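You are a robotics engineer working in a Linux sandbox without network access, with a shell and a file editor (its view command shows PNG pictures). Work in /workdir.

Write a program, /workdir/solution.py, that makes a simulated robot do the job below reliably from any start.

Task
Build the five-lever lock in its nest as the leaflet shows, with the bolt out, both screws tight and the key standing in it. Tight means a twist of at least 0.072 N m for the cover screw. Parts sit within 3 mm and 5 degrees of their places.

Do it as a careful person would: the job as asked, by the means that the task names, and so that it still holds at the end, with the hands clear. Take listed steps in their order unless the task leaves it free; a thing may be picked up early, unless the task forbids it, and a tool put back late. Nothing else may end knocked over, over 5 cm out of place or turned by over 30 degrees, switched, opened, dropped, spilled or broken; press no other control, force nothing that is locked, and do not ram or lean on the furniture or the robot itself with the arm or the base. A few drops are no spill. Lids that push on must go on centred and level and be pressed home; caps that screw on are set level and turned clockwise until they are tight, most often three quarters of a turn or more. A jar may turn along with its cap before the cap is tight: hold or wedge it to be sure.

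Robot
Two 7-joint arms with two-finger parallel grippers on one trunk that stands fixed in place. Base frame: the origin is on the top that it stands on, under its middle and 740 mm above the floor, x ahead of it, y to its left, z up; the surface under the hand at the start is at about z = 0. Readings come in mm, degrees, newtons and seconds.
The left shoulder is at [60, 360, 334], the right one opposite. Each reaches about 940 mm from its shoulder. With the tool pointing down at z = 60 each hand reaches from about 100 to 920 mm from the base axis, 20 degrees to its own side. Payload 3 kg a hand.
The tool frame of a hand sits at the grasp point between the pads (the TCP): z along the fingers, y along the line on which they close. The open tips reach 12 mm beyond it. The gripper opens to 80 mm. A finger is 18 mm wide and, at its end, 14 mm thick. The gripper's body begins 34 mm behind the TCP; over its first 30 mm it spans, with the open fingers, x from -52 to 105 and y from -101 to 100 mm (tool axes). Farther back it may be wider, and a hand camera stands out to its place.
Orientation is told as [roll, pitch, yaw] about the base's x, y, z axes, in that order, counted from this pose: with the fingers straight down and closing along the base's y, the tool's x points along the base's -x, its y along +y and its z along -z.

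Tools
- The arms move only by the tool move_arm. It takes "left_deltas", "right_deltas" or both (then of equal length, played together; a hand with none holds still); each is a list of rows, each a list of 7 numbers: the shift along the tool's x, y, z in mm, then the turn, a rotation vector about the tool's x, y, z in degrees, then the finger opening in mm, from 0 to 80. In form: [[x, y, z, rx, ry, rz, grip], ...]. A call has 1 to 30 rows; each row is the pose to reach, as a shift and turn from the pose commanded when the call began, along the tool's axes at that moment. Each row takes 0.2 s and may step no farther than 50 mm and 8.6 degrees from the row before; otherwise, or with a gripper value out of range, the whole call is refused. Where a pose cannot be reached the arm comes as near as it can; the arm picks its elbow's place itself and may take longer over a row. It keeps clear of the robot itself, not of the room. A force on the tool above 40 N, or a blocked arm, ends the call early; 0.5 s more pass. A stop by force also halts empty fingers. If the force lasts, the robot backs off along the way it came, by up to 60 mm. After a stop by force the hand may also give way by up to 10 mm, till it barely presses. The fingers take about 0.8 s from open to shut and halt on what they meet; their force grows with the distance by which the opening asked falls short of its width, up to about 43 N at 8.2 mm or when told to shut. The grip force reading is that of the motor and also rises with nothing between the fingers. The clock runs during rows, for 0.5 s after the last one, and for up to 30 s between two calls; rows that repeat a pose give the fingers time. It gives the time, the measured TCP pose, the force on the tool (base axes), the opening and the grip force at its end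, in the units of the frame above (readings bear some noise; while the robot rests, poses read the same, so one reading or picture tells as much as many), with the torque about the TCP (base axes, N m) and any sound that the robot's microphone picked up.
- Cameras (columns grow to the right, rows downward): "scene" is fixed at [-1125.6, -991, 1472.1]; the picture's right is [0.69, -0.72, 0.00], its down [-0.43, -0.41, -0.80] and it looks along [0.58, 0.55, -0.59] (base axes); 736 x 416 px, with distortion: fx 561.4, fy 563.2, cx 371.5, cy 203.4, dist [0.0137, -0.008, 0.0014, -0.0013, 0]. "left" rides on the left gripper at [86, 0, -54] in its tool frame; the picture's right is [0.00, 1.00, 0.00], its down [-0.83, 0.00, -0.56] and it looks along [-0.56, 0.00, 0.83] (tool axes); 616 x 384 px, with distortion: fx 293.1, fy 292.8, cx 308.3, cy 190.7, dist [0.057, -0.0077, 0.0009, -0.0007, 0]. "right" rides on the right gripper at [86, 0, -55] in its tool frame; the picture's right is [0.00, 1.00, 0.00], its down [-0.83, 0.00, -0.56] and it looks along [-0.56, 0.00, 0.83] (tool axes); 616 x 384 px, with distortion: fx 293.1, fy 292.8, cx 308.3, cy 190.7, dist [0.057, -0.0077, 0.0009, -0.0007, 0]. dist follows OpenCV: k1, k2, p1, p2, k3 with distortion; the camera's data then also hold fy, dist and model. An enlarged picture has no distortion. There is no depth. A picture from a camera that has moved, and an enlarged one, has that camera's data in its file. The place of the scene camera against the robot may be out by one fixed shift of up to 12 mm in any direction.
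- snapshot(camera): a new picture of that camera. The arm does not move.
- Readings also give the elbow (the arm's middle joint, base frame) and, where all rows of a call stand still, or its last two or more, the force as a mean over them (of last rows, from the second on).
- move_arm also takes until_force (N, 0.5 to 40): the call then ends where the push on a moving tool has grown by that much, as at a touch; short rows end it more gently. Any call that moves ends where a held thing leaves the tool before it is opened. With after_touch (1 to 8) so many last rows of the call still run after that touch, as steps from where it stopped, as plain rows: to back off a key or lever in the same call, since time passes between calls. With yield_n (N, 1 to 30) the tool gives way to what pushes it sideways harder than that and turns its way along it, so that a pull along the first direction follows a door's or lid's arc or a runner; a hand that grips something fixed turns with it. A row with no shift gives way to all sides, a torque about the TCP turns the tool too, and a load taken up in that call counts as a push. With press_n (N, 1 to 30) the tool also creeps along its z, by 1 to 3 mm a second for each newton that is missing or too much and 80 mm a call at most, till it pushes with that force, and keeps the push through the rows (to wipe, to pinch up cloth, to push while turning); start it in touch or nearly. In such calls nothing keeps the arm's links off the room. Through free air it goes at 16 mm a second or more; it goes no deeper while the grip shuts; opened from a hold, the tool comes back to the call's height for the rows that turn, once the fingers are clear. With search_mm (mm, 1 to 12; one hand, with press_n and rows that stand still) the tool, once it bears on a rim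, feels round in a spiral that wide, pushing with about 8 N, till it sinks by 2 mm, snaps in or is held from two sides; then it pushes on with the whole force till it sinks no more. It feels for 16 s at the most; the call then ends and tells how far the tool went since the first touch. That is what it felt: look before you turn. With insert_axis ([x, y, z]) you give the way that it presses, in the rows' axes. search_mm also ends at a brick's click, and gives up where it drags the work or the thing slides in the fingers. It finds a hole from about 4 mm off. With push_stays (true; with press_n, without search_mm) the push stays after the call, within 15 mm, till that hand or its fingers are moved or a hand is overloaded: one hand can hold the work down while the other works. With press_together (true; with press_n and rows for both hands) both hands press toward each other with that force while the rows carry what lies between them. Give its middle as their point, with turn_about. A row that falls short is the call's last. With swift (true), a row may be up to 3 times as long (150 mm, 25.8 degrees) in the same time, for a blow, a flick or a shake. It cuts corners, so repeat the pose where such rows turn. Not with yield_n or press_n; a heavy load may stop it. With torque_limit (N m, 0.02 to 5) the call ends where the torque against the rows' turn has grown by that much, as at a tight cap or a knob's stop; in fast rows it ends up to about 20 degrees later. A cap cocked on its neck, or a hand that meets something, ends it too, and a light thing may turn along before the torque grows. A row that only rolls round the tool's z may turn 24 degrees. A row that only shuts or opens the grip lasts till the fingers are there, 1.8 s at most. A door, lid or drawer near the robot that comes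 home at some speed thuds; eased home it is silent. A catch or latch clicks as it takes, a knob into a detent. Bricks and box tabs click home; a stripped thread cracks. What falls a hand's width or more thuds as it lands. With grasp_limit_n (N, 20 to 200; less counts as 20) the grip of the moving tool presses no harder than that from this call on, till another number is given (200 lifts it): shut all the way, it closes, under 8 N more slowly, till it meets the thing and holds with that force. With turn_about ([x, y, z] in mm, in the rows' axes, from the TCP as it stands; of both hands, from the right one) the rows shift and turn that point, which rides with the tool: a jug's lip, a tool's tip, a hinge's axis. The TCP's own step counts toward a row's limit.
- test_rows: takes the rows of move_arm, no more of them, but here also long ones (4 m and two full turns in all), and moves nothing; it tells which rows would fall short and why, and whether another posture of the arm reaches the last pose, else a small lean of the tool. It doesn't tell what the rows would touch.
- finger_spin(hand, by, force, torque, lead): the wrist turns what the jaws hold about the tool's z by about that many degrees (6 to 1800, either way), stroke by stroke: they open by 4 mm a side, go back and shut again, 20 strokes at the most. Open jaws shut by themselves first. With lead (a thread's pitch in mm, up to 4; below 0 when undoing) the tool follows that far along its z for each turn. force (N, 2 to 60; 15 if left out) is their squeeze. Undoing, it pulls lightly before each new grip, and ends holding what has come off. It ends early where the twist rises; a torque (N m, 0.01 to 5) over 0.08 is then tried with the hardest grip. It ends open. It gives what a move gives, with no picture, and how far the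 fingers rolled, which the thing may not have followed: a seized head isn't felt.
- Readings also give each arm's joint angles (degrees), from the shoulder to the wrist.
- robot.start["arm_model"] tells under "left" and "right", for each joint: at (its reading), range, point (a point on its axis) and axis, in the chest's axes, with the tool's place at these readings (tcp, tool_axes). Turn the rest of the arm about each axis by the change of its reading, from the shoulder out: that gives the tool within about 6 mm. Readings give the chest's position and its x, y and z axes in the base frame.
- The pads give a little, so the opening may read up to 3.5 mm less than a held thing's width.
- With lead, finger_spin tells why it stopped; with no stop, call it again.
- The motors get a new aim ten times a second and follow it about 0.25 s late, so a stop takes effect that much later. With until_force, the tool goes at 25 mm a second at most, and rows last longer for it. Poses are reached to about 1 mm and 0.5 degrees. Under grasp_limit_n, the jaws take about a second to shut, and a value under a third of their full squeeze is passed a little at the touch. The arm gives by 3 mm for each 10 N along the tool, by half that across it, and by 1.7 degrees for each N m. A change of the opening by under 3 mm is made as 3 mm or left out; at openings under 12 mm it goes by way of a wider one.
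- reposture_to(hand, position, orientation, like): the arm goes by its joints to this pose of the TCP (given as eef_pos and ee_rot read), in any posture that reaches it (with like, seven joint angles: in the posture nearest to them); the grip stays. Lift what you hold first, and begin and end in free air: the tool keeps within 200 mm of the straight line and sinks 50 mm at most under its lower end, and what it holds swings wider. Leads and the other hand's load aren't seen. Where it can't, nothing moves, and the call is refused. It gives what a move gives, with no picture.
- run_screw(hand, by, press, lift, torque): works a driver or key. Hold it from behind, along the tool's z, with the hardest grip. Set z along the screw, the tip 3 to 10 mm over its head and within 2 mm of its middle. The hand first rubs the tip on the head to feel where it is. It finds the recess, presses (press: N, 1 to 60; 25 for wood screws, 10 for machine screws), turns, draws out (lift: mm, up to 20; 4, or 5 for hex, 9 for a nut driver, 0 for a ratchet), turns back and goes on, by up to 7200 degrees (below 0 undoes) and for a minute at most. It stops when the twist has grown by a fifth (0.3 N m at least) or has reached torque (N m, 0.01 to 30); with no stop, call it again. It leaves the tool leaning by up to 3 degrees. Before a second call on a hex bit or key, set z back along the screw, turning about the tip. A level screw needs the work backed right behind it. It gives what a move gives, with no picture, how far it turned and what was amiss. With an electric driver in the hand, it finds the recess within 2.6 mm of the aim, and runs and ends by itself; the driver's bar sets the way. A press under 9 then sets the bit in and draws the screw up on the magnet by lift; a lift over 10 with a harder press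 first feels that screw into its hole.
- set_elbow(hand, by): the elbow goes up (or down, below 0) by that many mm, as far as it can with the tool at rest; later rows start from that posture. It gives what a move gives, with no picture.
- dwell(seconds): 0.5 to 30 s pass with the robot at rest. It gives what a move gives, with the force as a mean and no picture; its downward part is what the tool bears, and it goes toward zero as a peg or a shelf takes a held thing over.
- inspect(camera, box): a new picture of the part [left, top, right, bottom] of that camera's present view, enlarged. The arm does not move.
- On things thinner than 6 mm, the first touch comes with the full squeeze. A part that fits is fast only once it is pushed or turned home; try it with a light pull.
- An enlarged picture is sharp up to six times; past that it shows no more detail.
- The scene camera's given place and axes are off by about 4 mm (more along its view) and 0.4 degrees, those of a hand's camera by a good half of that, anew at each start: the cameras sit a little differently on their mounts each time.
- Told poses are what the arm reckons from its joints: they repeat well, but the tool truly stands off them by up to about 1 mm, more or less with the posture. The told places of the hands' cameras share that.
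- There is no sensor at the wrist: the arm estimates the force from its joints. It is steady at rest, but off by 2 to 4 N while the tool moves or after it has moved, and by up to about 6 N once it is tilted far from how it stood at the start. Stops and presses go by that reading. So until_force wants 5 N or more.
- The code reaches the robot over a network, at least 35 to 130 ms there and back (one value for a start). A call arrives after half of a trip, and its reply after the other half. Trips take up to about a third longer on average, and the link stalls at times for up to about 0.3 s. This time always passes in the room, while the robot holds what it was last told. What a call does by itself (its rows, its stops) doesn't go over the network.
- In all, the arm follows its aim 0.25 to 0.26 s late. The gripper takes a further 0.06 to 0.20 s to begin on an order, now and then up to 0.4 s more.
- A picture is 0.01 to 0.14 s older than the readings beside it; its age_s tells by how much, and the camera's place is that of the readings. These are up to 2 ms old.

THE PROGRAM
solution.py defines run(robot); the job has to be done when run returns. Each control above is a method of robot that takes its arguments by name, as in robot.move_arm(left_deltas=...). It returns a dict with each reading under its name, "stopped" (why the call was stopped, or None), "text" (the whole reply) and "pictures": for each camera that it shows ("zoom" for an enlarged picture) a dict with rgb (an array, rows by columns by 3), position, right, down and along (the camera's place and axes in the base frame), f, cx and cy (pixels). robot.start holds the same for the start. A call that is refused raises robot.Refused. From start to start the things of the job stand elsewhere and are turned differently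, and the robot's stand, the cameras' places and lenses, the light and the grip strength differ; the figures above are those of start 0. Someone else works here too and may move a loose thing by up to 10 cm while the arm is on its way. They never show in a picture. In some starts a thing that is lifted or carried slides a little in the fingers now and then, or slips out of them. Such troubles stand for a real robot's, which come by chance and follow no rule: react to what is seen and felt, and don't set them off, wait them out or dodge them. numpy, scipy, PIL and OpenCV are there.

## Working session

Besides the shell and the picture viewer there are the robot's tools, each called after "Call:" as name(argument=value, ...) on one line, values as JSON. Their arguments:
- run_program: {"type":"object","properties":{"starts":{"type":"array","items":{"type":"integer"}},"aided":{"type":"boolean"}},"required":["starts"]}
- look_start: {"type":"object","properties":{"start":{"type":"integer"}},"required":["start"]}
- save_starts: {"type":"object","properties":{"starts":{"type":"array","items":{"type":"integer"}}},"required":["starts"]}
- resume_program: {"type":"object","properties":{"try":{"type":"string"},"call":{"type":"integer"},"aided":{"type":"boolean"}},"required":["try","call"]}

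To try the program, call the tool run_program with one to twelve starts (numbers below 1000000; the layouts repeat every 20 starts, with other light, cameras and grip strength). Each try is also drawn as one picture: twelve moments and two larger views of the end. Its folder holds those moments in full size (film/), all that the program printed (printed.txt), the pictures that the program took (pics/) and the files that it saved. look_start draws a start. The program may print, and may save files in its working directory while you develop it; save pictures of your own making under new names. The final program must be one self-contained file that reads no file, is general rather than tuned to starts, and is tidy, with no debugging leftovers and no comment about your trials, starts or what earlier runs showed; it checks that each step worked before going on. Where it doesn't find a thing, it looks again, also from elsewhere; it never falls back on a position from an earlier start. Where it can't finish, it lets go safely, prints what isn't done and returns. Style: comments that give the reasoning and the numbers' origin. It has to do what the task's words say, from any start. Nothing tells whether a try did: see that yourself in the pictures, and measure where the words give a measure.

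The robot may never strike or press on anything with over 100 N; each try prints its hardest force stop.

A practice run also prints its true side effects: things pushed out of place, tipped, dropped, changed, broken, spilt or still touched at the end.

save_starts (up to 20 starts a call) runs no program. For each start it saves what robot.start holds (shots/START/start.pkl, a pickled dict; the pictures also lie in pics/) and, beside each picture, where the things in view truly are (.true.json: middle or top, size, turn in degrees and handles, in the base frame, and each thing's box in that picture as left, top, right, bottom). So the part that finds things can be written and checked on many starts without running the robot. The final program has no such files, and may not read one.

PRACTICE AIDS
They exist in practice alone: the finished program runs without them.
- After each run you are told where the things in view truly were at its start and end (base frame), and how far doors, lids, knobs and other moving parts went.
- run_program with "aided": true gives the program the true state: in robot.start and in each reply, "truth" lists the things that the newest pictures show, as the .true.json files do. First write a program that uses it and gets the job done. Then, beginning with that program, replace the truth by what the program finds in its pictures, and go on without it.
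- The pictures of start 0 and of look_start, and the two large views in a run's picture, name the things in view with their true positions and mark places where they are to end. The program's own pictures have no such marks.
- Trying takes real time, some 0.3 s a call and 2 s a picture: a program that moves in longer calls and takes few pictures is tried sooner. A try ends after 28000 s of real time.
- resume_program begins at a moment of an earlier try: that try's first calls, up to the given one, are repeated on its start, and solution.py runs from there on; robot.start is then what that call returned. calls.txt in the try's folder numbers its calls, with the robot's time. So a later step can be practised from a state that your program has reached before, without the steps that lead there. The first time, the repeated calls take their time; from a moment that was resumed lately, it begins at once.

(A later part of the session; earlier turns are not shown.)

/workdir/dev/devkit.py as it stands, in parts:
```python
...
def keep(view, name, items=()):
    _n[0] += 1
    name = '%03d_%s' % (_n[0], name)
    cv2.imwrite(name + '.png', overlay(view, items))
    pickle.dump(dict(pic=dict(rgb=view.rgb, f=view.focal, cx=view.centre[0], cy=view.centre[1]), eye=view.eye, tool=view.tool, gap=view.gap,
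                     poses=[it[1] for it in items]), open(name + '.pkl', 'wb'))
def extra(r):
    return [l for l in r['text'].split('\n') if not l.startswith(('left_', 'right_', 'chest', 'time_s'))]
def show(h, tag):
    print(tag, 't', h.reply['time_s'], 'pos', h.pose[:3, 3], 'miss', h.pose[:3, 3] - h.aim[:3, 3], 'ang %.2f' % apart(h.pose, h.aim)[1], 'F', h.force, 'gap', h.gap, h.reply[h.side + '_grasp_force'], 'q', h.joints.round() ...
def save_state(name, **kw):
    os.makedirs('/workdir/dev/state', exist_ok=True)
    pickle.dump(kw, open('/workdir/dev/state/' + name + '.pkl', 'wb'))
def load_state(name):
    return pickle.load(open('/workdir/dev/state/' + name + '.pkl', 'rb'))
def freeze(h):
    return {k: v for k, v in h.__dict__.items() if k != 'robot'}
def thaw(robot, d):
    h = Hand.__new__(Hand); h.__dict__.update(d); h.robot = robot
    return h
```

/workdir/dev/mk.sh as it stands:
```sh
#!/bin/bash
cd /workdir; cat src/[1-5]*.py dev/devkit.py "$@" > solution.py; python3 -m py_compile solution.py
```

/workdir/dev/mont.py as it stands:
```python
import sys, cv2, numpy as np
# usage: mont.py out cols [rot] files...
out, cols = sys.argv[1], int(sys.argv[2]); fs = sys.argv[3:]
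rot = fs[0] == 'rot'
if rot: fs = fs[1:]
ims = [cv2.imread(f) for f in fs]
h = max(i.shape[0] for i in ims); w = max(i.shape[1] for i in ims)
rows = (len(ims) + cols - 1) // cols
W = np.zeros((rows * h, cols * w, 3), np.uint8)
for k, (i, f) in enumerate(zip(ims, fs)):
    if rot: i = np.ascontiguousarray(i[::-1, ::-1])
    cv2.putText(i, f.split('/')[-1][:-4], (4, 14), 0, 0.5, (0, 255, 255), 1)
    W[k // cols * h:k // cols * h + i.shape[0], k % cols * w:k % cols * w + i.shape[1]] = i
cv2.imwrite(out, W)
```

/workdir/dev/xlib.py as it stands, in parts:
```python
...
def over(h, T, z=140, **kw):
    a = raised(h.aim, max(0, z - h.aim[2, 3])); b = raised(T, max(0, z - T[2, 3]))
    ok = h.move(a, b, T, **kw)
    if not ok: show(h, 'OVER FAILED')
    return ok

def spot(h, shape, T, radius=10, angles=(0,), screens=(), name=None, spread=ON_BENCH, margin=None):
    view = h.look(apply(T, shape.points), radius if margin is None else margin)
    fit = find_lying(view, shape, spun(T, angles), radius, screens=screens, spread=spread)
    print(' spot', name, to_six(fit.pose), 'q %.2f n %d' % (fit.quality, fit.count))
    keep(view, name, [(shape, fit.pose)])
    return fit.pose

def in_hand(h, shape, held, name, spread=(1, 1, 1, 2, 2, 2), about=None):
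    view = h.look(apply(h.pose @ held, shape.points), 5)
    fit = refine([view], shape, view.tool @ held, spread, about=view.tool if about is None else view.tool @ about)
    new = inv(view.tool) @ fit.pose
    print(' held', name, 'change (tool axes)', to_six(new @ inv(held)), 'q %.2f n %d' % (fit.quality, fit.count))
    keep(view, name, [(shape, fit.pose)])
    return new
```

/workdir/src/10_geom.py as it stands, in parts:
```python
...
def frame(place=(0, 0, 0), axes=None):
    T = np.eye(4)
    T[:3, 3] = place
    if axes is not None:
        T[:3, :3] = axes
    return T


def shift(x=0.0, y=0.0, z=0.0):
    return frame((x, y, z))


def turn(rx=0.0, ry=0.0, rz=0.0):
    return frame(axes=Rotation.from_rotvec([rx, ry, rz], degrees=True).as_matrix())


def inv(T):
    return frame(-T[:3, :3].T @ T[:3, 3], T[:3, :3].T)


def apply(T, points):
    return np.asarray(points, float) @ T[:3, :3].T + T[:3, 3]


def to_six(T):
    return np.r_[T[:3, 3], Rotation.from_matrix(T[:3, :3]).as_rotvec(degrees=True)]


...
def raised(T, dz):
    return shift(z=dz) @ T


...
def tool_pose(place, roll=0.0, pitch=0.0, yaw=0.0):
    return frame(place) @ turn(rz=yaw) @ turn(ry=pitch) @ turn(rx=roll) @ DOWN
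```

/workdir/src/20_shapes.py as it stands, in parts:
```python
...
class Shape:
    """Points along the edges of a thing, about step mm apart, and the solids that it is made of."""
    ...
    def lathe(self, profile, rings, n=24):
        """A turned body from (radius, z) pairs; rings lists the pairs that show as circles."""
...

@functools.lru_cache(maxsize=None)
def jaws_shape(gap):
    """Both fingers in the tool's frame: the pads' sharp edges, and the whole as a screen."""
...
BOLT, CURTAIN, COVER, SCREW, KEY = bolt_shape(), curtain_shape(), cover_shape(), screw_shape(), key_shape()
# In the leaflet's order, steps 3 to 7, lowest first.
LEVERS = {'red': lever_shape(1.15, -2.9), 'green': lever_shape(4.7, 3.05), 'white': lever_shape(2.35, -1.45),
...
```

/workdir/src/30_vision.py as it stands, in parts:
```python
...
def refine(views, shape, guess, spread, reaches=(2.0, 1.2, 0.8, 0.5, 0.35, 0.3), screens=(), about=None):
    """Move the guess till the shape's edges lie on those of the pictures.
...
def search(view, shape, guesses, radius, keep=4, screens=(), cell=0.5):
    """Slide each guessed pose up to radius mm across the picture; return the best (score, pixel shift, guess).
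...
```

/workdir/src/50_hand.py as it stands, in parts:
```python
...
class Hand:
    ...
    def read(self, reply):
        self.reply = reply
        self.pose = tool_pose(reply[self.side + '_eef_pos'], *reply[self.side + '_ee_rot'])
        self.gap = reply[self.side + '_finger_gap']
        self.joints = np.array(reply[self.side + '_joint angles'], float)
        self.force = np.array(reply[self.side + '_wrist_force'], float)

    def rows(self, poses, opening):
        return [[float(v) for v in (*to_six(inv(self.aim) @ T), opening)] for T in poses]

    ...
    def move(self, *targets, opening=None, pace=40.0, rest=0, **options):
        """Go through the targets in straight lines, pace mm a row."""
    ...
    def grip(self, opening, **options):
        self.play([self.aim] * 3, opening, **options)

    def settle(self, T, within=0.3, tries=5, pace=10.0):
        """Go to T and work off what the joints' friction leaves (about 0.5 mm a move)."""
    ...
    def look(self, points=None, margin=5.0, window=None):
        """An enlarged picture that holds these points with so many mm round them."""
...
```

```bash
cd /workdir; export OPENBLAS_NUM_THREADS=1
python3 - <<'E'
s=open('src/20_shapes.py').read()
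s=s.replace('''@functools.lru_cache''','''def driver_shape():
    """Origin at the tip, z toward the handle's end."""
    s = Shape(1.5)
    s.lathe([(0.8, 0), (2.85, 4.2), (3.0, 15.8), (3.05, 100)], [2])
    s.lathe([(6, 100), (10.6, 103), (12.3, 106), (13.1, 110), (12.1, 121), (12.4, 126.3), (14.2, 136), (15.9, 148),
             (16.2, 189), (15.9, 196), (15.0, 199), (12.8, 202), (7, 205)], [5, 8])
    return s


@functools.lru_cache''')
s=s.replace("# In the leaflet's order","DRIVER = driver_shape()\n# In the leaflet's order")
open('src/20_shapes.py','w').write(s)
E
cat > dev/e7.py <<'E'

def run(robot):
    st = load_state('stand3'); R = thaw(robot, st['R']); L = thaw(robot, st['L']); case = st['case']; cover = st['cover']
    D = shift(577, -107, 6) @ turn(rz=90) @ turn(ry=87)
    L.move(tool_pose((350, 330, 380)))
    def side(D, s=142):
        p = apply(D, (0, 0, s)); z = D[:3, 2]
        return frame(p) @ tool_pose((0, 0, 0), pitch=-3, yaw=math.degrees(math.atan2(z[1], z[0]))) @ shift(z=-3.3)
    R.move(raised(R.aim, 60), opening=60)
    over(R, raised(side(D), 70), z=130); show(R, 'hover')
    D = spot(R, DRIVER, D, 8, (-3, 0, 3), name='driver', spread=(3, 3, 1, .5, .5, 5))
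    R.settle(raised(side(D), 25), within=0.6); R.settle(side(D), within=0.6); show(R, 'down')
    R.grip(0, grasp_limit_n=200); show(R, 'grip')
    held = inv(R.pose) @ D
    R.move(raised(R.aim, 120)); show(R, 'up')
    held = in_hand(R, DRIVER, held, 'lifted', (1, 1, 1, .1, 2, 2))
    print('held', to_six(held))
    for tilt in (0, 20, 45):
        TR = tool_pose((350, 40, 240), pitch=-90 + tilt, yaw=90)
        print(tilt, extra(robot.test_rows(right_deltas=R.rows([tool_pose((400, 0, 200), yaw=90), TR], 0))))
    TR = tool_pose((350, 40, 240), pitch=-70, yaw=90)
    R.move(tool_pose((400, 0, 200), yaw=90), TR); R.settle(TR, within=1); show(R, 'present')
    D = R.pose @ held
    def rear(D, s=186):
        z = -D[:3, 2]; y = np.cross(z, (0, 1, 0)); y /= np.linalg.norm(y)
        return frame(apply(D, (0, 0, s)), np.c_[np.cross(y, z), y, z]) @ shift(z=-3.3)
    L.move(rear(D) @ shift(z=-55), opening=60); show(L, 'behind')
    view = L.look(apply(D, DRIVER.points), 8)
    view.screens.append((jaws_shape(R.gap), R.pose))
    s, px, T = search(view, DRIVER, [D], 6)[0]
    f = refine([view], DRIVER, D, (2, 2, 2, 1, 1, 1), (4, 3, 2, 1.2, .8, .5), about=frame(apply(D, (0, 0, 142)))); keep(view, 'seen', [(DRIVER, f.pose)])
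    print('seen', to_six(inv(D) @ f.pose), f.quality); D = f.pose
    L.settle(rear(D) @ shift(z=-30), within=0.7); L.settle(rear(D), within=0.5); show(L, 'at')
    L.grip(0, grasp_limit_n=200); show(L, 'grip')
    hl = inv(L.pose) @ D
    R.grip(60); R.move(R.aim @ shift(z=-70)); show(R, 'released')
    hl = in_hand(L, DRIVER, hl, 'axial', (1, 1, 1, 2, 2, .1)); print('tip in left', hl[:3, 3], hl[:3, 2])
    save_state('driver3', R=freeze(R), L=freeze(L), case=case, cover=cover, hl=hl, held=held)
E
dev/mk.sh dev/xlib.py dev/e7.py
```

```text
(no output)
```

Call:
resume_program(try="016_start3", call=94)

```text
start 3: the program ran to its end; ended at 155 s after 26 calls; force stops 0; side effects: ll driver is still touched; picture: runs/024_start3/film.png
truly, at the start (base frame, mm): deadbolt middle [382.0, -194.0, 9.0], turned -128.0 degrees; red-dot lever middle [310.0, 298.0, 13.0], turned 2.0 degrees; green-dot lever middle [310.0, 468.0, 13.0], turned -3.0 degrees; white-dot lever middle [310.0, 241.0, 13.0], turned 1.0 degrees; blue-dot lever middle [310.0, 413.0, 13.0], turned -1.0 degrees; black-dot lever middle [310.0, 354.0, 13.0], turned 3.0 degrees; keyhole curtain middle [323.0, -31.0, 9.0], turned -118.0 degrees; lock cover middle [172.0, -69.0, 7.0], turned -131.0 degrees; lever key middle [266.0, -273.0, 41.0], turned -90.0 degrees; cover screw middle [205.0, 99.0, 4.0], turned -148.0 degrees; cover screw middle [292.0, -64.0, 4.0], turned 162.0 degrees; leaflet middle [536.0, 337.0, 133.0], turned -87.0 degrees; yellow screwdriver middle [577.0, -5.0, 15.0], turned -90.0 degrees; stock carton middle [650.0, -340.0, 45.0], turned -95.0 degrees; lock case middle [303.0, 98.0, 20.0], turned -90.0 degrees
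truly, at the end (base frame, mm): deadbolt middle [382.0, -194.0, 9.0], turned -128.0 degrees; red-dot lever middle [310.0, 298.0, 13.0], turned 2.0 degrees; green-dot lever middle [310.0, 468.0, 13.0], turned -3.0 degrees; white-dot lever middle [310.0, 241.0, 13.0], turned 1.0 degrees; black-dot lever middle [310.0, 354.0, 13.0], turned 3.0 degrees; keyhole curtain middle [323.0, -31.0, 9.0], turned -118.0 degrees; lock cover middle [303.0, 97.0, 37.0], turned -90.0 degrees; lever key middle [266.0, -273.0, 41.0], turned -90.0 degrees; cover screw middle [205.0, 99.0, 4.0], turned -148.0 degrees; yellow screwdriver middle [351.0, 26.0, 201.0], turned -87.0 degrees; lock case middle [303.0, 98.0, 20.0], turned -90.0 degrees; leaflet middle [536.0, 337.0, 133.0], turned -87.0 degrees
hover t 131.9 pos [576.2  34.4  87.7] miss [-0.8  -0.23  0.97] ang 0.51 F [-0.6 -0.6 -0.2] gap 60.3 0.0 q [ 32  36   5 105  -2  37 -53] None ["right joints allow a turn about the tool's z of: [200.0, -190.0]"]
 spot driver [ 576.15 -106.39    6.64  -66.84   67.08   70.56] q 0.80 n 253
down t 137.8 pos [576.5  34.8  17.2] miss [-0.34 -1.02 -0.11] ang 0.54 F [-1.6  0.8  0.6] gap 60.3 0.2 q [ 32  45   5 103  -2  31 -52] None ["right joints allow a turn about the tool's z of: [200.0, -190.0]"]
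grip t 139.3 pos [576.5  35.3  17.4] miss [-0.34 -0.52  0.09] ang 0.51 F [-2.7 -0.4  0.9] gap 32.0 28.5 q [ 33  45   5 103  -2  31 -52] None ["right joints allow a turn about the tool's z of: [200.0, -190.0]"]
up t 140.5 pos [575.7  35.  137.1] miss [-1.14 -0.82 -0.21] ang 0.52 F [ 0.3 -0.3 -0.2] gap 31.9 29.4 q [ 31  31   6 106  -2  42 -52] None ["right joints allow a turn about the tool's z of: [200.0, -190.0]"]
 held lifted change (tool axes) [ 0.77 -0.28 -1.21  0.   -1.05 -0.55] q 0.82 n 169
held [142.68  -2.03   5.95  -0.5  -91.65  -0.5 ]
0 ['every row is in reach']
20 ['every row is in reach']
45 ['every row is in reach']
present t 144.9 pos [349.6  40.1 240.1] miss [-0.4  0.1  0.1] ang 0.41 F [ 0.5 -0.9 -2. ] gap 31.9 28.6 q [  38   -5    5  151  117   50 -148] None ["right joints allow a turn about the tool's z of: [260.0, -60.0]"]
behind t 148.0 pos [349.2  74.2 335.8] miss [ 0.15 -0.26  0.18] ang 0.09 F [ 0.8 -0.8 -1.9] gap 59.9 0.2 q [ 47 -32  -6 153  14  46 -58] None ["left joints allow a turn about the tool's z of: [210.0, -210.0]"]
seen [ 3.33 -0.3   1.66 -0.36  0.17  0.22] 0.7655874
at t 150.7 pos [348.5  60.7 283.3] miss [-0.19 -0.29 -0.55] ang 0.12 F [ 0.2  0.  -1.2] gap 59.9 0.1 q [ 49 -25  -6 156  17  36 -60] None ["left joints allow a turn about the tool's z of: [200.0, -210.0]"]
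grip t 152.2 pos [348.5  61.2 284.3] miss [-0.19  0.21  0.45] ang 0.41 F [-2.1  1.5  0.7] gap 26.8 28.5 q [ 49 -26  -6 156  17  36 -60] None ["left joints allow a turn about the tool's z of: [200.0, -210.0]"]
released t 154.5 pos [349.1 -25.7 264.3] miss [-0.9   0.08  0.36] ang 0.31 F [ 0.4  1.1 -0.6] gap 59.8 0.1 q [  37  -16   -2  159  106   53 -142] None ["right joints allow a turn about the tool's z of: [260.0, -60.0]"]
 held axial change (tool axes) [ 0.09 -0.16  0.67 -0.25 -0.08 -0.  ] q 0.79 n 270
tip in left [ -0.28   0.82 190.46] [ 0. -0. -1.]
```

```bash
cd /workdir; head -8 runs/024_start3/printed.txt | cut -c1-250; python3 dev/mont.py /tmp/a.png 2 runs/024_start3/00[1-7]*.png; tail -1 runs/024_start3/calls.txt
```

```text
hover t 131.9 pos [576.2  34.4  87.7] miss [-0.8  -0.23  0.97] ang 0.51 F [-0.6 -0.6 -0.2] gap 60.3 0.0 q [ 32  36   5 105  -2  37 -53] None ["right joints allow a turn about the tool's z of: [200.0, -190.0]"]
 spot driver [ 576.15 -106.39    6.64  -66.84   67.08   70.56] q 0.80 n 253
down t 137.8 pos [576.5  34.8  17.2] miss [-0.34 -1.02 -0.11] ang 0.54 F [-1.6  0.8  0.6] gap 60.3 0.2 q [ 32  45   5 103  -2  31 -52] None ["right joints allow a turn about the tool's z of: [200.0, -190.0]"]
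grip t 139.3 pos [576.5  35.3  17.4] miss [-0.34 -0.52  0.09] ang 0.51 F [-2.7 -0.4  0.9] gap 32.0 28.5 q [ 33  45   5 103  -2  31 -52] None ["right joints allow a turn about the tool's z of: [200.0, -190.0]"]
up t 140.5 pos [575.7  35.  137.1] miss [-1.14 -0.82 -0.21] ang 0.52 F [ 0.3 -0.3 -0.2] gap 31.9 29.4 q [ 31  31   6 106  -2  42 -52] None ["right joints allow a turn about the tool's z of: [200.0, -190.0]"]
 held lifted change (tool axes) [ 0.77 -0.28 -1.21  0.   -1.05 -0.55] q 0.82 n 169
held [142.68  -2.03   5.95  -0.5  -91.65  -0.5 ]
0 ['every row is in reach']
120 154.6 s inspect
```

View /tmp/a.png

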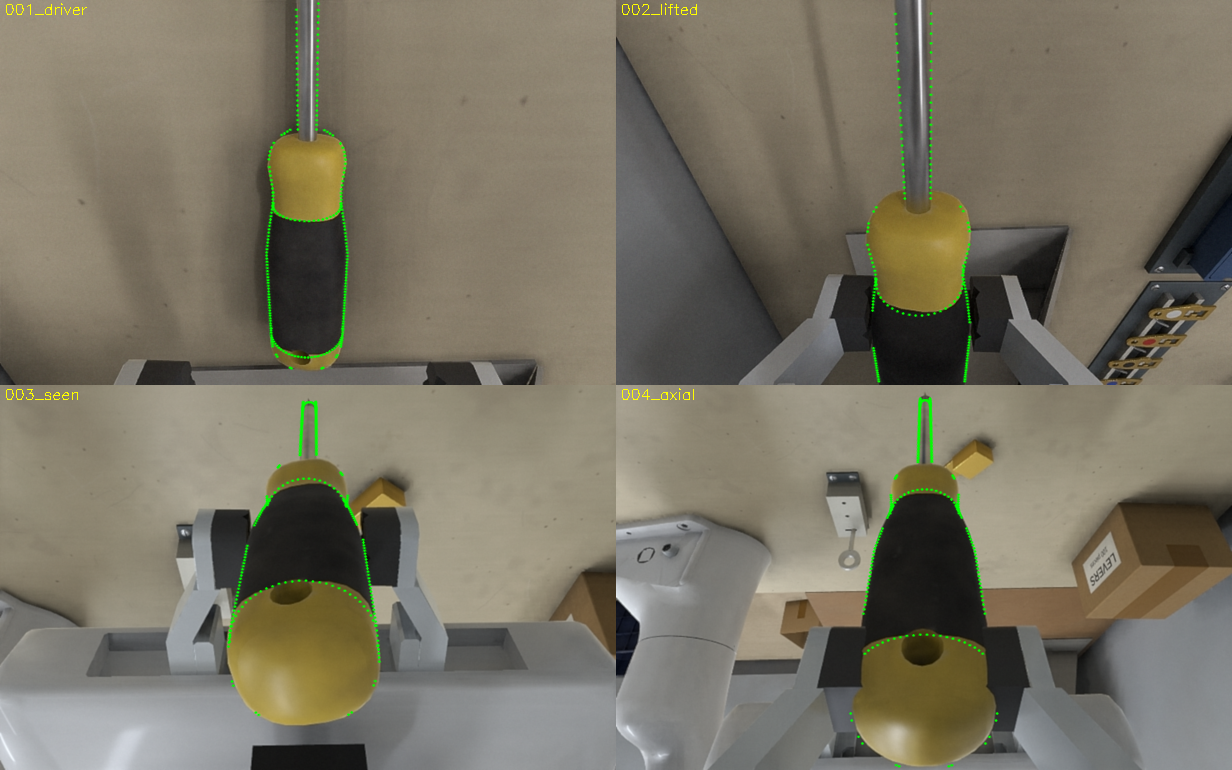

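```bash
cd /workdir; ls; wc -l src/* dev/*.py; cat src/10_geom.py src/20_shapes.py
```

```text
__pycache__
dev
pics
runs
shots
solution.py
src
start0
   80 src/10_geom.py
  221 src/20_shapes.py
  178 src/30_vision.py
   95 src/50_hand.py
   62 dev/ba.py
   60 dev/ba2.py
   47 dev/ba3.py
   31 dev/ba_case.py
   78 dev/base.py
   33 dev/devkit.py
   25 dev/e1.py
   42 dev/e2.py
   14 dev/e3.py
   24 dev/e4.py
   29 dev/e5.py
    9 dev/e6.py
   38 dev/e7.py
    6 dev/heads.py
   17 dev/lib.py
   14 dev/mont.py
   26 dev/rect.py
   22 dev/t1.py
   13 dev/t2.py
    4 dev/t3.py
   19 dev/t4.py
   12 dev/t5.py
   44 dev/t6.py
  126 dev/vis.py
   31 dev/xlib.py
 1400 total
import copy
import functools
import math

import cv2
import numpy as np
from scipy.ndimage import gaussian_filter1d
from scipy.spatial.transform import Rotation


# ----------------------------------------------------------------------------------------------
# Poses: 4 x 4 matrices in mm; angles in degrees
# ----------------------------------------------------------------------------------------------

def frame(place=(0, 0, 0), axes=None):
    T = np.eye(4)
    T[:3, 3] = place
    if axes is not None:
        T[:3, :3] = axes
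    return T


def shift(x=0.0, y=0.0, z=0.0):
    return frame((x, y, z))


def turn(rx=0.0, ry=0.0, rz=0.0):
    return frame(axes=Rotation.from_rotvec([rx, ry, rz], degrees=True).as_matrix())


def inv(T):
    return frame(-T[:3, :3].T @ T[:3, 3], T[:3, :3].T)


def apply(T, points):
    return np.asarray(points, float) @ T[:3, :3].T + T[:3, 3]


def to_six(T):
    return np.r_[T[:3, 3], Rotation.from_matrix(T[:3, :3]).as_rotvec(degrees=True)]


def from_six(v):
    return shift(*v[:3]) @ turn(*v[3:])


def apart(A, B):
    """Distance (mm) and angle (degrees) between two poses."""
    v = to_six(inv(A) @ B)
    return np.linalg.norm(v[:3]), np.linalg.norm(v[3:])


def between(A, B, share):
    return A @ from_six(share * to_six(inv(A) @ B))


def raised(T, dz):
    return shift(z=dz) @ T


def heading(T):
    return math.degrees(math.atan2(T[1, 0], T[0, 0]))


def lean(T):
    """Angle between a frame's z and the vertical."""
    return math.degrees(math.acos(np.clip(T[2, 2], -1, 1)))


def level(T):
    return frame(T[:3, 3]) @ turn(rz=heading(T))


DOWN = turn(ry=180)  # the tool with its fingers straight down, closing along y


def tool_pose(place, roll=0.0, pitch=0.0, yaw=0.0):
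    return frame(place) @ turn(rz=yaw) @ turn(ry=pitch) @ turn(rx=roll) @ DOWN


# ----------------------------------------------------------------------------------------------
# Edge models.  All sizes were measured in enlarged hand-camera pictures, to about 0.1 mm.
# ----------------------------------------------------------------------------------------------

def arc(cx, cy, r, start=0, end=360, n=24):
    a = np.radians(np.linspace(start, end, n + 1))
    if end - start == 360:
        a = a[:-1]
    return list(zip(cx + r * np.cos(a), cy + r * np.sin(a)))


def box(x0, x1, y0, y1, r=0.0, n=1):
    if not r:
        return [(x1, y1), (x0, y1), (x0, y0), (x1, y0)]
    return (arc(x1 - r, y1 - r, r, 0, 90, n) + arc(x0 + r, y1 - r, r, 90, 180, n)
            + arc(x0 + r, y0 + r, r, 180, 270, n) + arc(x1 - r, y0 + r, r, 270, 360, n))


def keyhole(cx, cy, r, half, length):
    """A circle with a slot toward -y; the outline starts and ends at the slot's far end."""
    a = math.degrees(math.asin(half / r))
    return [(cx + half, cy - length)] + arc(cx, cy, r, a - 90, 270 - a, 14) + [(cx - half, cy - length)]


class Solid:
    """An outline with holes, drawn out from z0 to z1 of its own frame.  It hides what is behind it."""

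    def __init__(self, outline, holes, z0, z1, pose):
        self.back = inv(pose)
        self.lo = np.r_[np.min(outline, 0) - 1, z0]
        self.hi = np.r_[np.max(outline, 0) + 1, z1]
        mask = np.zeros(np.ceil((self.hi - self.lo)[1::-1] * 10).astype(int) + 2, np.uint8)
        for points, value in [(outline, 1)] + [(hole, 0) for hole in holes]:
            cv2.fillPoly(mask, [np.round((np.array(points) - self.lo[:2]) * 10).astype(np.int32)], value)
        self.depth = cv2.distanceTransform(mask, cv2.DIST_L2, 3) / 10 - 0.1  # mm inside the outline

    def hides(self, points, eye, inset):
        """Whether the sight line from each point to the eye runs deeper than inset through this."""
        P = apply(self.back, points)
        ray = apply(self.back, eye) - P
        length = np.linalg.norm(ray, axis=1)
        ray /= length[:, None]
        ray[np.abs(ray) < 1e-6] = 1e-6
        ta, tb = (self.lo + [0, 0, inset] - P) / ray, (self.hi - [0, 0, inset] - P) / ray
        t0 = np.maximum(np.minimum(ta, tb).max(1), 0.3)
        t1 = np.minimum(np.maximum(ta, tb).min(1), length)
        hidden = t1 > t0
        t = t0[hidden, None] + (t1 - t0)[hidden, None] * np.linspace(0, 1, 40)
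        cell = np.round((P[hidden, None, :2] + t[..., None] * ray[hidden, None, :2] - self.lo[:2]) * 10).astype(int)
        hidden[hidden] = (self.depth[cell[..., 1], cell[..., 0]] > inset).any(1)
        return hidden


class Shape:
    """Points along the edges of a thing, about step mm apart, and the solids that it is made of."""

    def __init__(self, step):
        self.step = step
        self.points, self.along = np.zeros((0, 3)), np.zeros((0, 3))
        self.faces = np.zeros((0, 2, 3))  # set on round surfaces, which show an edge only in outline
        self.solids = []
        self.pose = np.eye(4)  # frame in which the next pieces are given

    def line(self, a, b, faces=((0, 0, 0), (0, 0, 0))):
        a, b = apply(self.pose, [a, b])
        length = np.linalg.norm(b - a)
        if length > 0.05:
            n = max(1, round(length / self.step))
            self.points = np.r_[self.points, a + (np.arange(n)[:, None] + 0.5) / n * (b - a)]
            self.along = np.r_[self.along, [(b - a) / length] * n]
            self.faces = np.r_[self.faces, [np.array(faces) @ self.pose[:3, :3].T] * n]

    def loop(self, outline, z, closed=True):
        for a, b in zip(outline, outline[1:] + outline[:1] * closed):
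            self.line((*a, z), (*b, z))

    def solid(self, outline, z0, z1, holes=()):
        self.solids.append(Solid(outline, holes, z0, z1, self.pose))

    def prism(self, outline, z0, z1, holes=(), foot=True):
        self.solid(outline, z0, z1, holes)
        for points in (outline, *holes):
            self.loop(points, z1)
            if foot:
                self.loop(points, z0)
            side = np.roll(points, -1, 0) - np.array(points)
            normals = np.c_[side[:, 1], -side[:, 0], 0 * side[:, 0]] / np.linalg.norm(side, axis=1)[:, None]
            for p, before, after in zip(points, np.roll(normals, 1, 0), normals):
                smooth = before @ after > 0.6
                self.line((*p, z0), (*p, z1), (before * smooth, after * smooth))

    def lathe(self, profile, rings, n=24):
        """A turned body from (radius, z) pairs; rings lists the pairs that show as circles."""
        for (r0, z0), (r1, z1) in zip(profile, profile[1:]):
            self.solid(arc(0, 0, min(r0, r1)), z0, z1)
            for a in np.arange(n) * 2 * np.pi / n:
                faces = [((z1 - z0) * np.cos(b), (z1 - z0) * np.sin(b), r0 - r1) for b in (a - np.pi / n, a + np.pi / n)]
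                self.line((r0 * np.cos(a), r0 * np.sin(a), z0), (r1 * np.cos(a), r1 * np.sin(a), z1), faces)
        for i in rings:
            self.loop(arc(0, 0, profile[i][0], n=n), profile[i][1])

    def hides(self, points, eye, inset):
        hidden = np.zeros(len(points), bool)
        for solid in self.solids:
            hidden |= solid.hides(points, eye, inset)
        return hidden


# The case's frame: origin on the bench under its middle, x from the bolt's opening toward the
# pivot, y away from the keyhole.
FLOOR, RIM, BOSS_TOP = 11.0, 32.4, 30.0
PIVOT = (34.0, 12.0)
KEYHOLE = (1.0, -19.0)
BOSSES = ((47.0, 31.0), (-47.0, -31.0))


def case_shape(inside):
    s = Shape(1.5)
    outer = box(-58, 58, -42, 42, 3, 3)
    inner = [(-58, 25.6), (-55, 25.6), (-55, 39), (55, 39), (55, -39), (-55, -39), (-55, -1.6), (-58, -1.6)]
    s.prism(outer[:8] + inner + outer[8:], FLOOR, RIM, foot=False)
    if inside:
        s.loop(inner, FLOOR, closed=False)
        for x, y in BOSSES:
            s.prism(arc(x, y, 5), FLOOR, BOSS_TOP - 0.5, foot=False)
            s.loop(arc(x, y, 2.35), BOSS_TOP - 0.5)
        s.prism(arc(*PIVOT, 3.5), FLOOR, 26.5, foot=False)
        s.loop(arc(*PIVOT, 1.65), 29.75)
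        s.prism(keyhole(*KEYHOLE, 10.65, 7.95, 11) + keyhole(*KEYHOLE, 8.05, 5.1, 11)[::-1], FLOOR, 13.9, foot=False)
    return s


def bolt_shape():
    s = Shape(1.0)
    s.prism(box(-57, -21.7, -13, 13, 0.8), 0, 18)
    s.prism(box(-21.7, 56.9, -11, 11), 0, 2.9, [arc(49.3, 0, 4.1, -90, 90, 4) + arc(36.4, 0, 4.1, 90, 270, 4)])
    s.prism(box(2.2, 6.2, -2, 2), 2.9, 15.2)  # the stump
    s.loop(box(3.2, 5.2, -1, 1), 17.9)
    return s


def lever_shape(belly, gate):
    """Origin in the pivot hole.  The five differ in the belly's depth and the gate's place."""
    s = Shape(0.9)
    outline = ([(-54, 12), (-54, -12), (-40, -12), (-35.8, -12 - belly), (-27.8, -12 - belly), (-20.3, -12)]
               + arc(0, 0, 8, -72, 72, 6) + [(-20.1, 12)])
    window = [(-48.6, 5.9), (-48.6, -5.9), (-41.3, -5.9), (-41.3, gate - 2.25), (-35.6, gate - 2.25), (-35.6, -5.9),
              (-28.4, -5.9), (-28.4, 5.9), (-35.6, 5.9), (-35.6, gate + 2.25), (-41.3, gate + 2.25), (-41.3, 5.9)]
    s.prism(outline, 0, 2, [window, arc(0, 0, 4.15, n=8)], foot=False)
    s.loop(arc(*DOT, 7), 2)
    for side in (-1, 1):  # the spring
        s.loop([(x + 0.38 * side, y + 0.5 * side) for x, y in ((1.1, 7.6), (-8.2, 16.1), (-22.6, 25.1))], 1.7, False)
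    return s


def curtain_shape():
    s = Shape(0.6)
    s.prism(keyhole(0, 0, 7.5, 4.6, 11.4) + keyhole(0, 0, 3.4, 2.1, 11.4)[::-1], 0, 18.5)
    return s


def cover_shape():
    s = Shape(1.0)
    x, y = KEYHOLE
    s.prism(box(-54.55, 54.55, -38.6, 38.6, 1.5), 0, 2.4, [arc(*b, 3.0, n=8) for b in BOSSES])
    s.prism(arc(x, y, 8.4, 0, 180, 8) + arc(x, y - 8.1, 8.4, 180, 360, 8), 2.4, 14.3, [keyhole(x, y, 3.42, 2.05, 11.7)])
    s.loop(box(-40.2, 4.0, 11.95, 24.1), 2.4)  # the label
    return s


def screw_shape():
    """An M5 x 12 pan head screw; origin under the head, z from the tip toward the head."""
    s = Shape(0.5)
    s.lathe([(1.75, -12), (2.45, -10.8), (2.45, 0)], [0])
    s.lathe([(4.6, 0), (4.6, 3.0), (3.4, 4.2)], [0, 1, 2])
    return s


def key_shape():
    """Origin at the tip, z up the shaft, the bit toward -y as in the keyhole."""
    s = Shape(0.7)
    s.lathe([(3.0, 0), (3.0, 50.5)], [0])
    s.pose = shift(z=63) @ turn(ry=90)
    s.prism(arc(0, 0, 13), -2, 2, [arc(0, 0, 6.5)])
    return s


def driver_shape():
    """Origin at the tip, z toward the handle's end."""
    s = Shape(1.5)
    s.lathe([(0.8, 0), (2.85, 4.2), (3.0, 15.8), (3.05, 100)], [2])
    s.lathe([(6, 100), (10.6, 103), (12.3, 106), (13.1, 110), (12.1, 121), (12.4, 126.3), (14.2, 136), (15.9, 148),
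             (16.2, 189), (15.9, 196), (15.0, 199), (12.8, 202), (7, 205)], [5, 8])
    return s


@functools.lru_cache(maxsize=None)
def jaws_shape(gap):
    """Both fingers in the tool's frame: the pads' sharp edges, and the whole as a screen."""
    s = Shape(0.5)
    for side in (-1, 1):
        s.pose = shift(y=side * gap / 2)
        for a, b in (((8.96, 9.47, -4.7), (8.87, 9.53, 8.4)), ((8.82, 14.47, -4.8), (8.62, 14.45, 8.3)),
                     ((8.95, 8.8, -5.70), (8.75, 1.0, -5.57)), ((-8.75, 0.9, -5.58), (-8.82, 7.9, -5.74)),
                     ((6.91, 1.0, 10.97), (7.02, 8.9, 11.10))):
            s.line(np.multiply(a, (1, side, 1)), np.multiply(b, (1, side, 1)))
        s.pose = s.pose @ frame(axes=[[0, 0, 1], [1, 0, 0], [0, 1, 0]])
        outline = [(-0.4, 12), (15, 12), (15, -5), (40, -36), (22, -36), (8, -6.2), (-0.4, -6.2)]
        s.solid([(side * y, z) for y, z in outline], -9.5, 9.5)
    return s


DOT = (-16.4, 0.0)
OPEN_CASE, CLOSED_CASE = case_shape(True), case_shape(False)
BOLT, CURTAIN, COVER, SCREW, KEY = bolt_shape(), curtain_shape(), cover_shape(), screw_shape(), key_shape()
DRIVER = driver_shape()
# In the leaflet's order, steps 3 to 7, lowest first.
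LEVERS = {'red': lever_shape(1.15, -2.9), 'green': lever_shape(4.7, 3.05), 'white': lever_shape(2.35, -1.45),
          'blue': lever_shape(0.0, 1.55), 'black': lever_shape(3.55, 0.05)}
```

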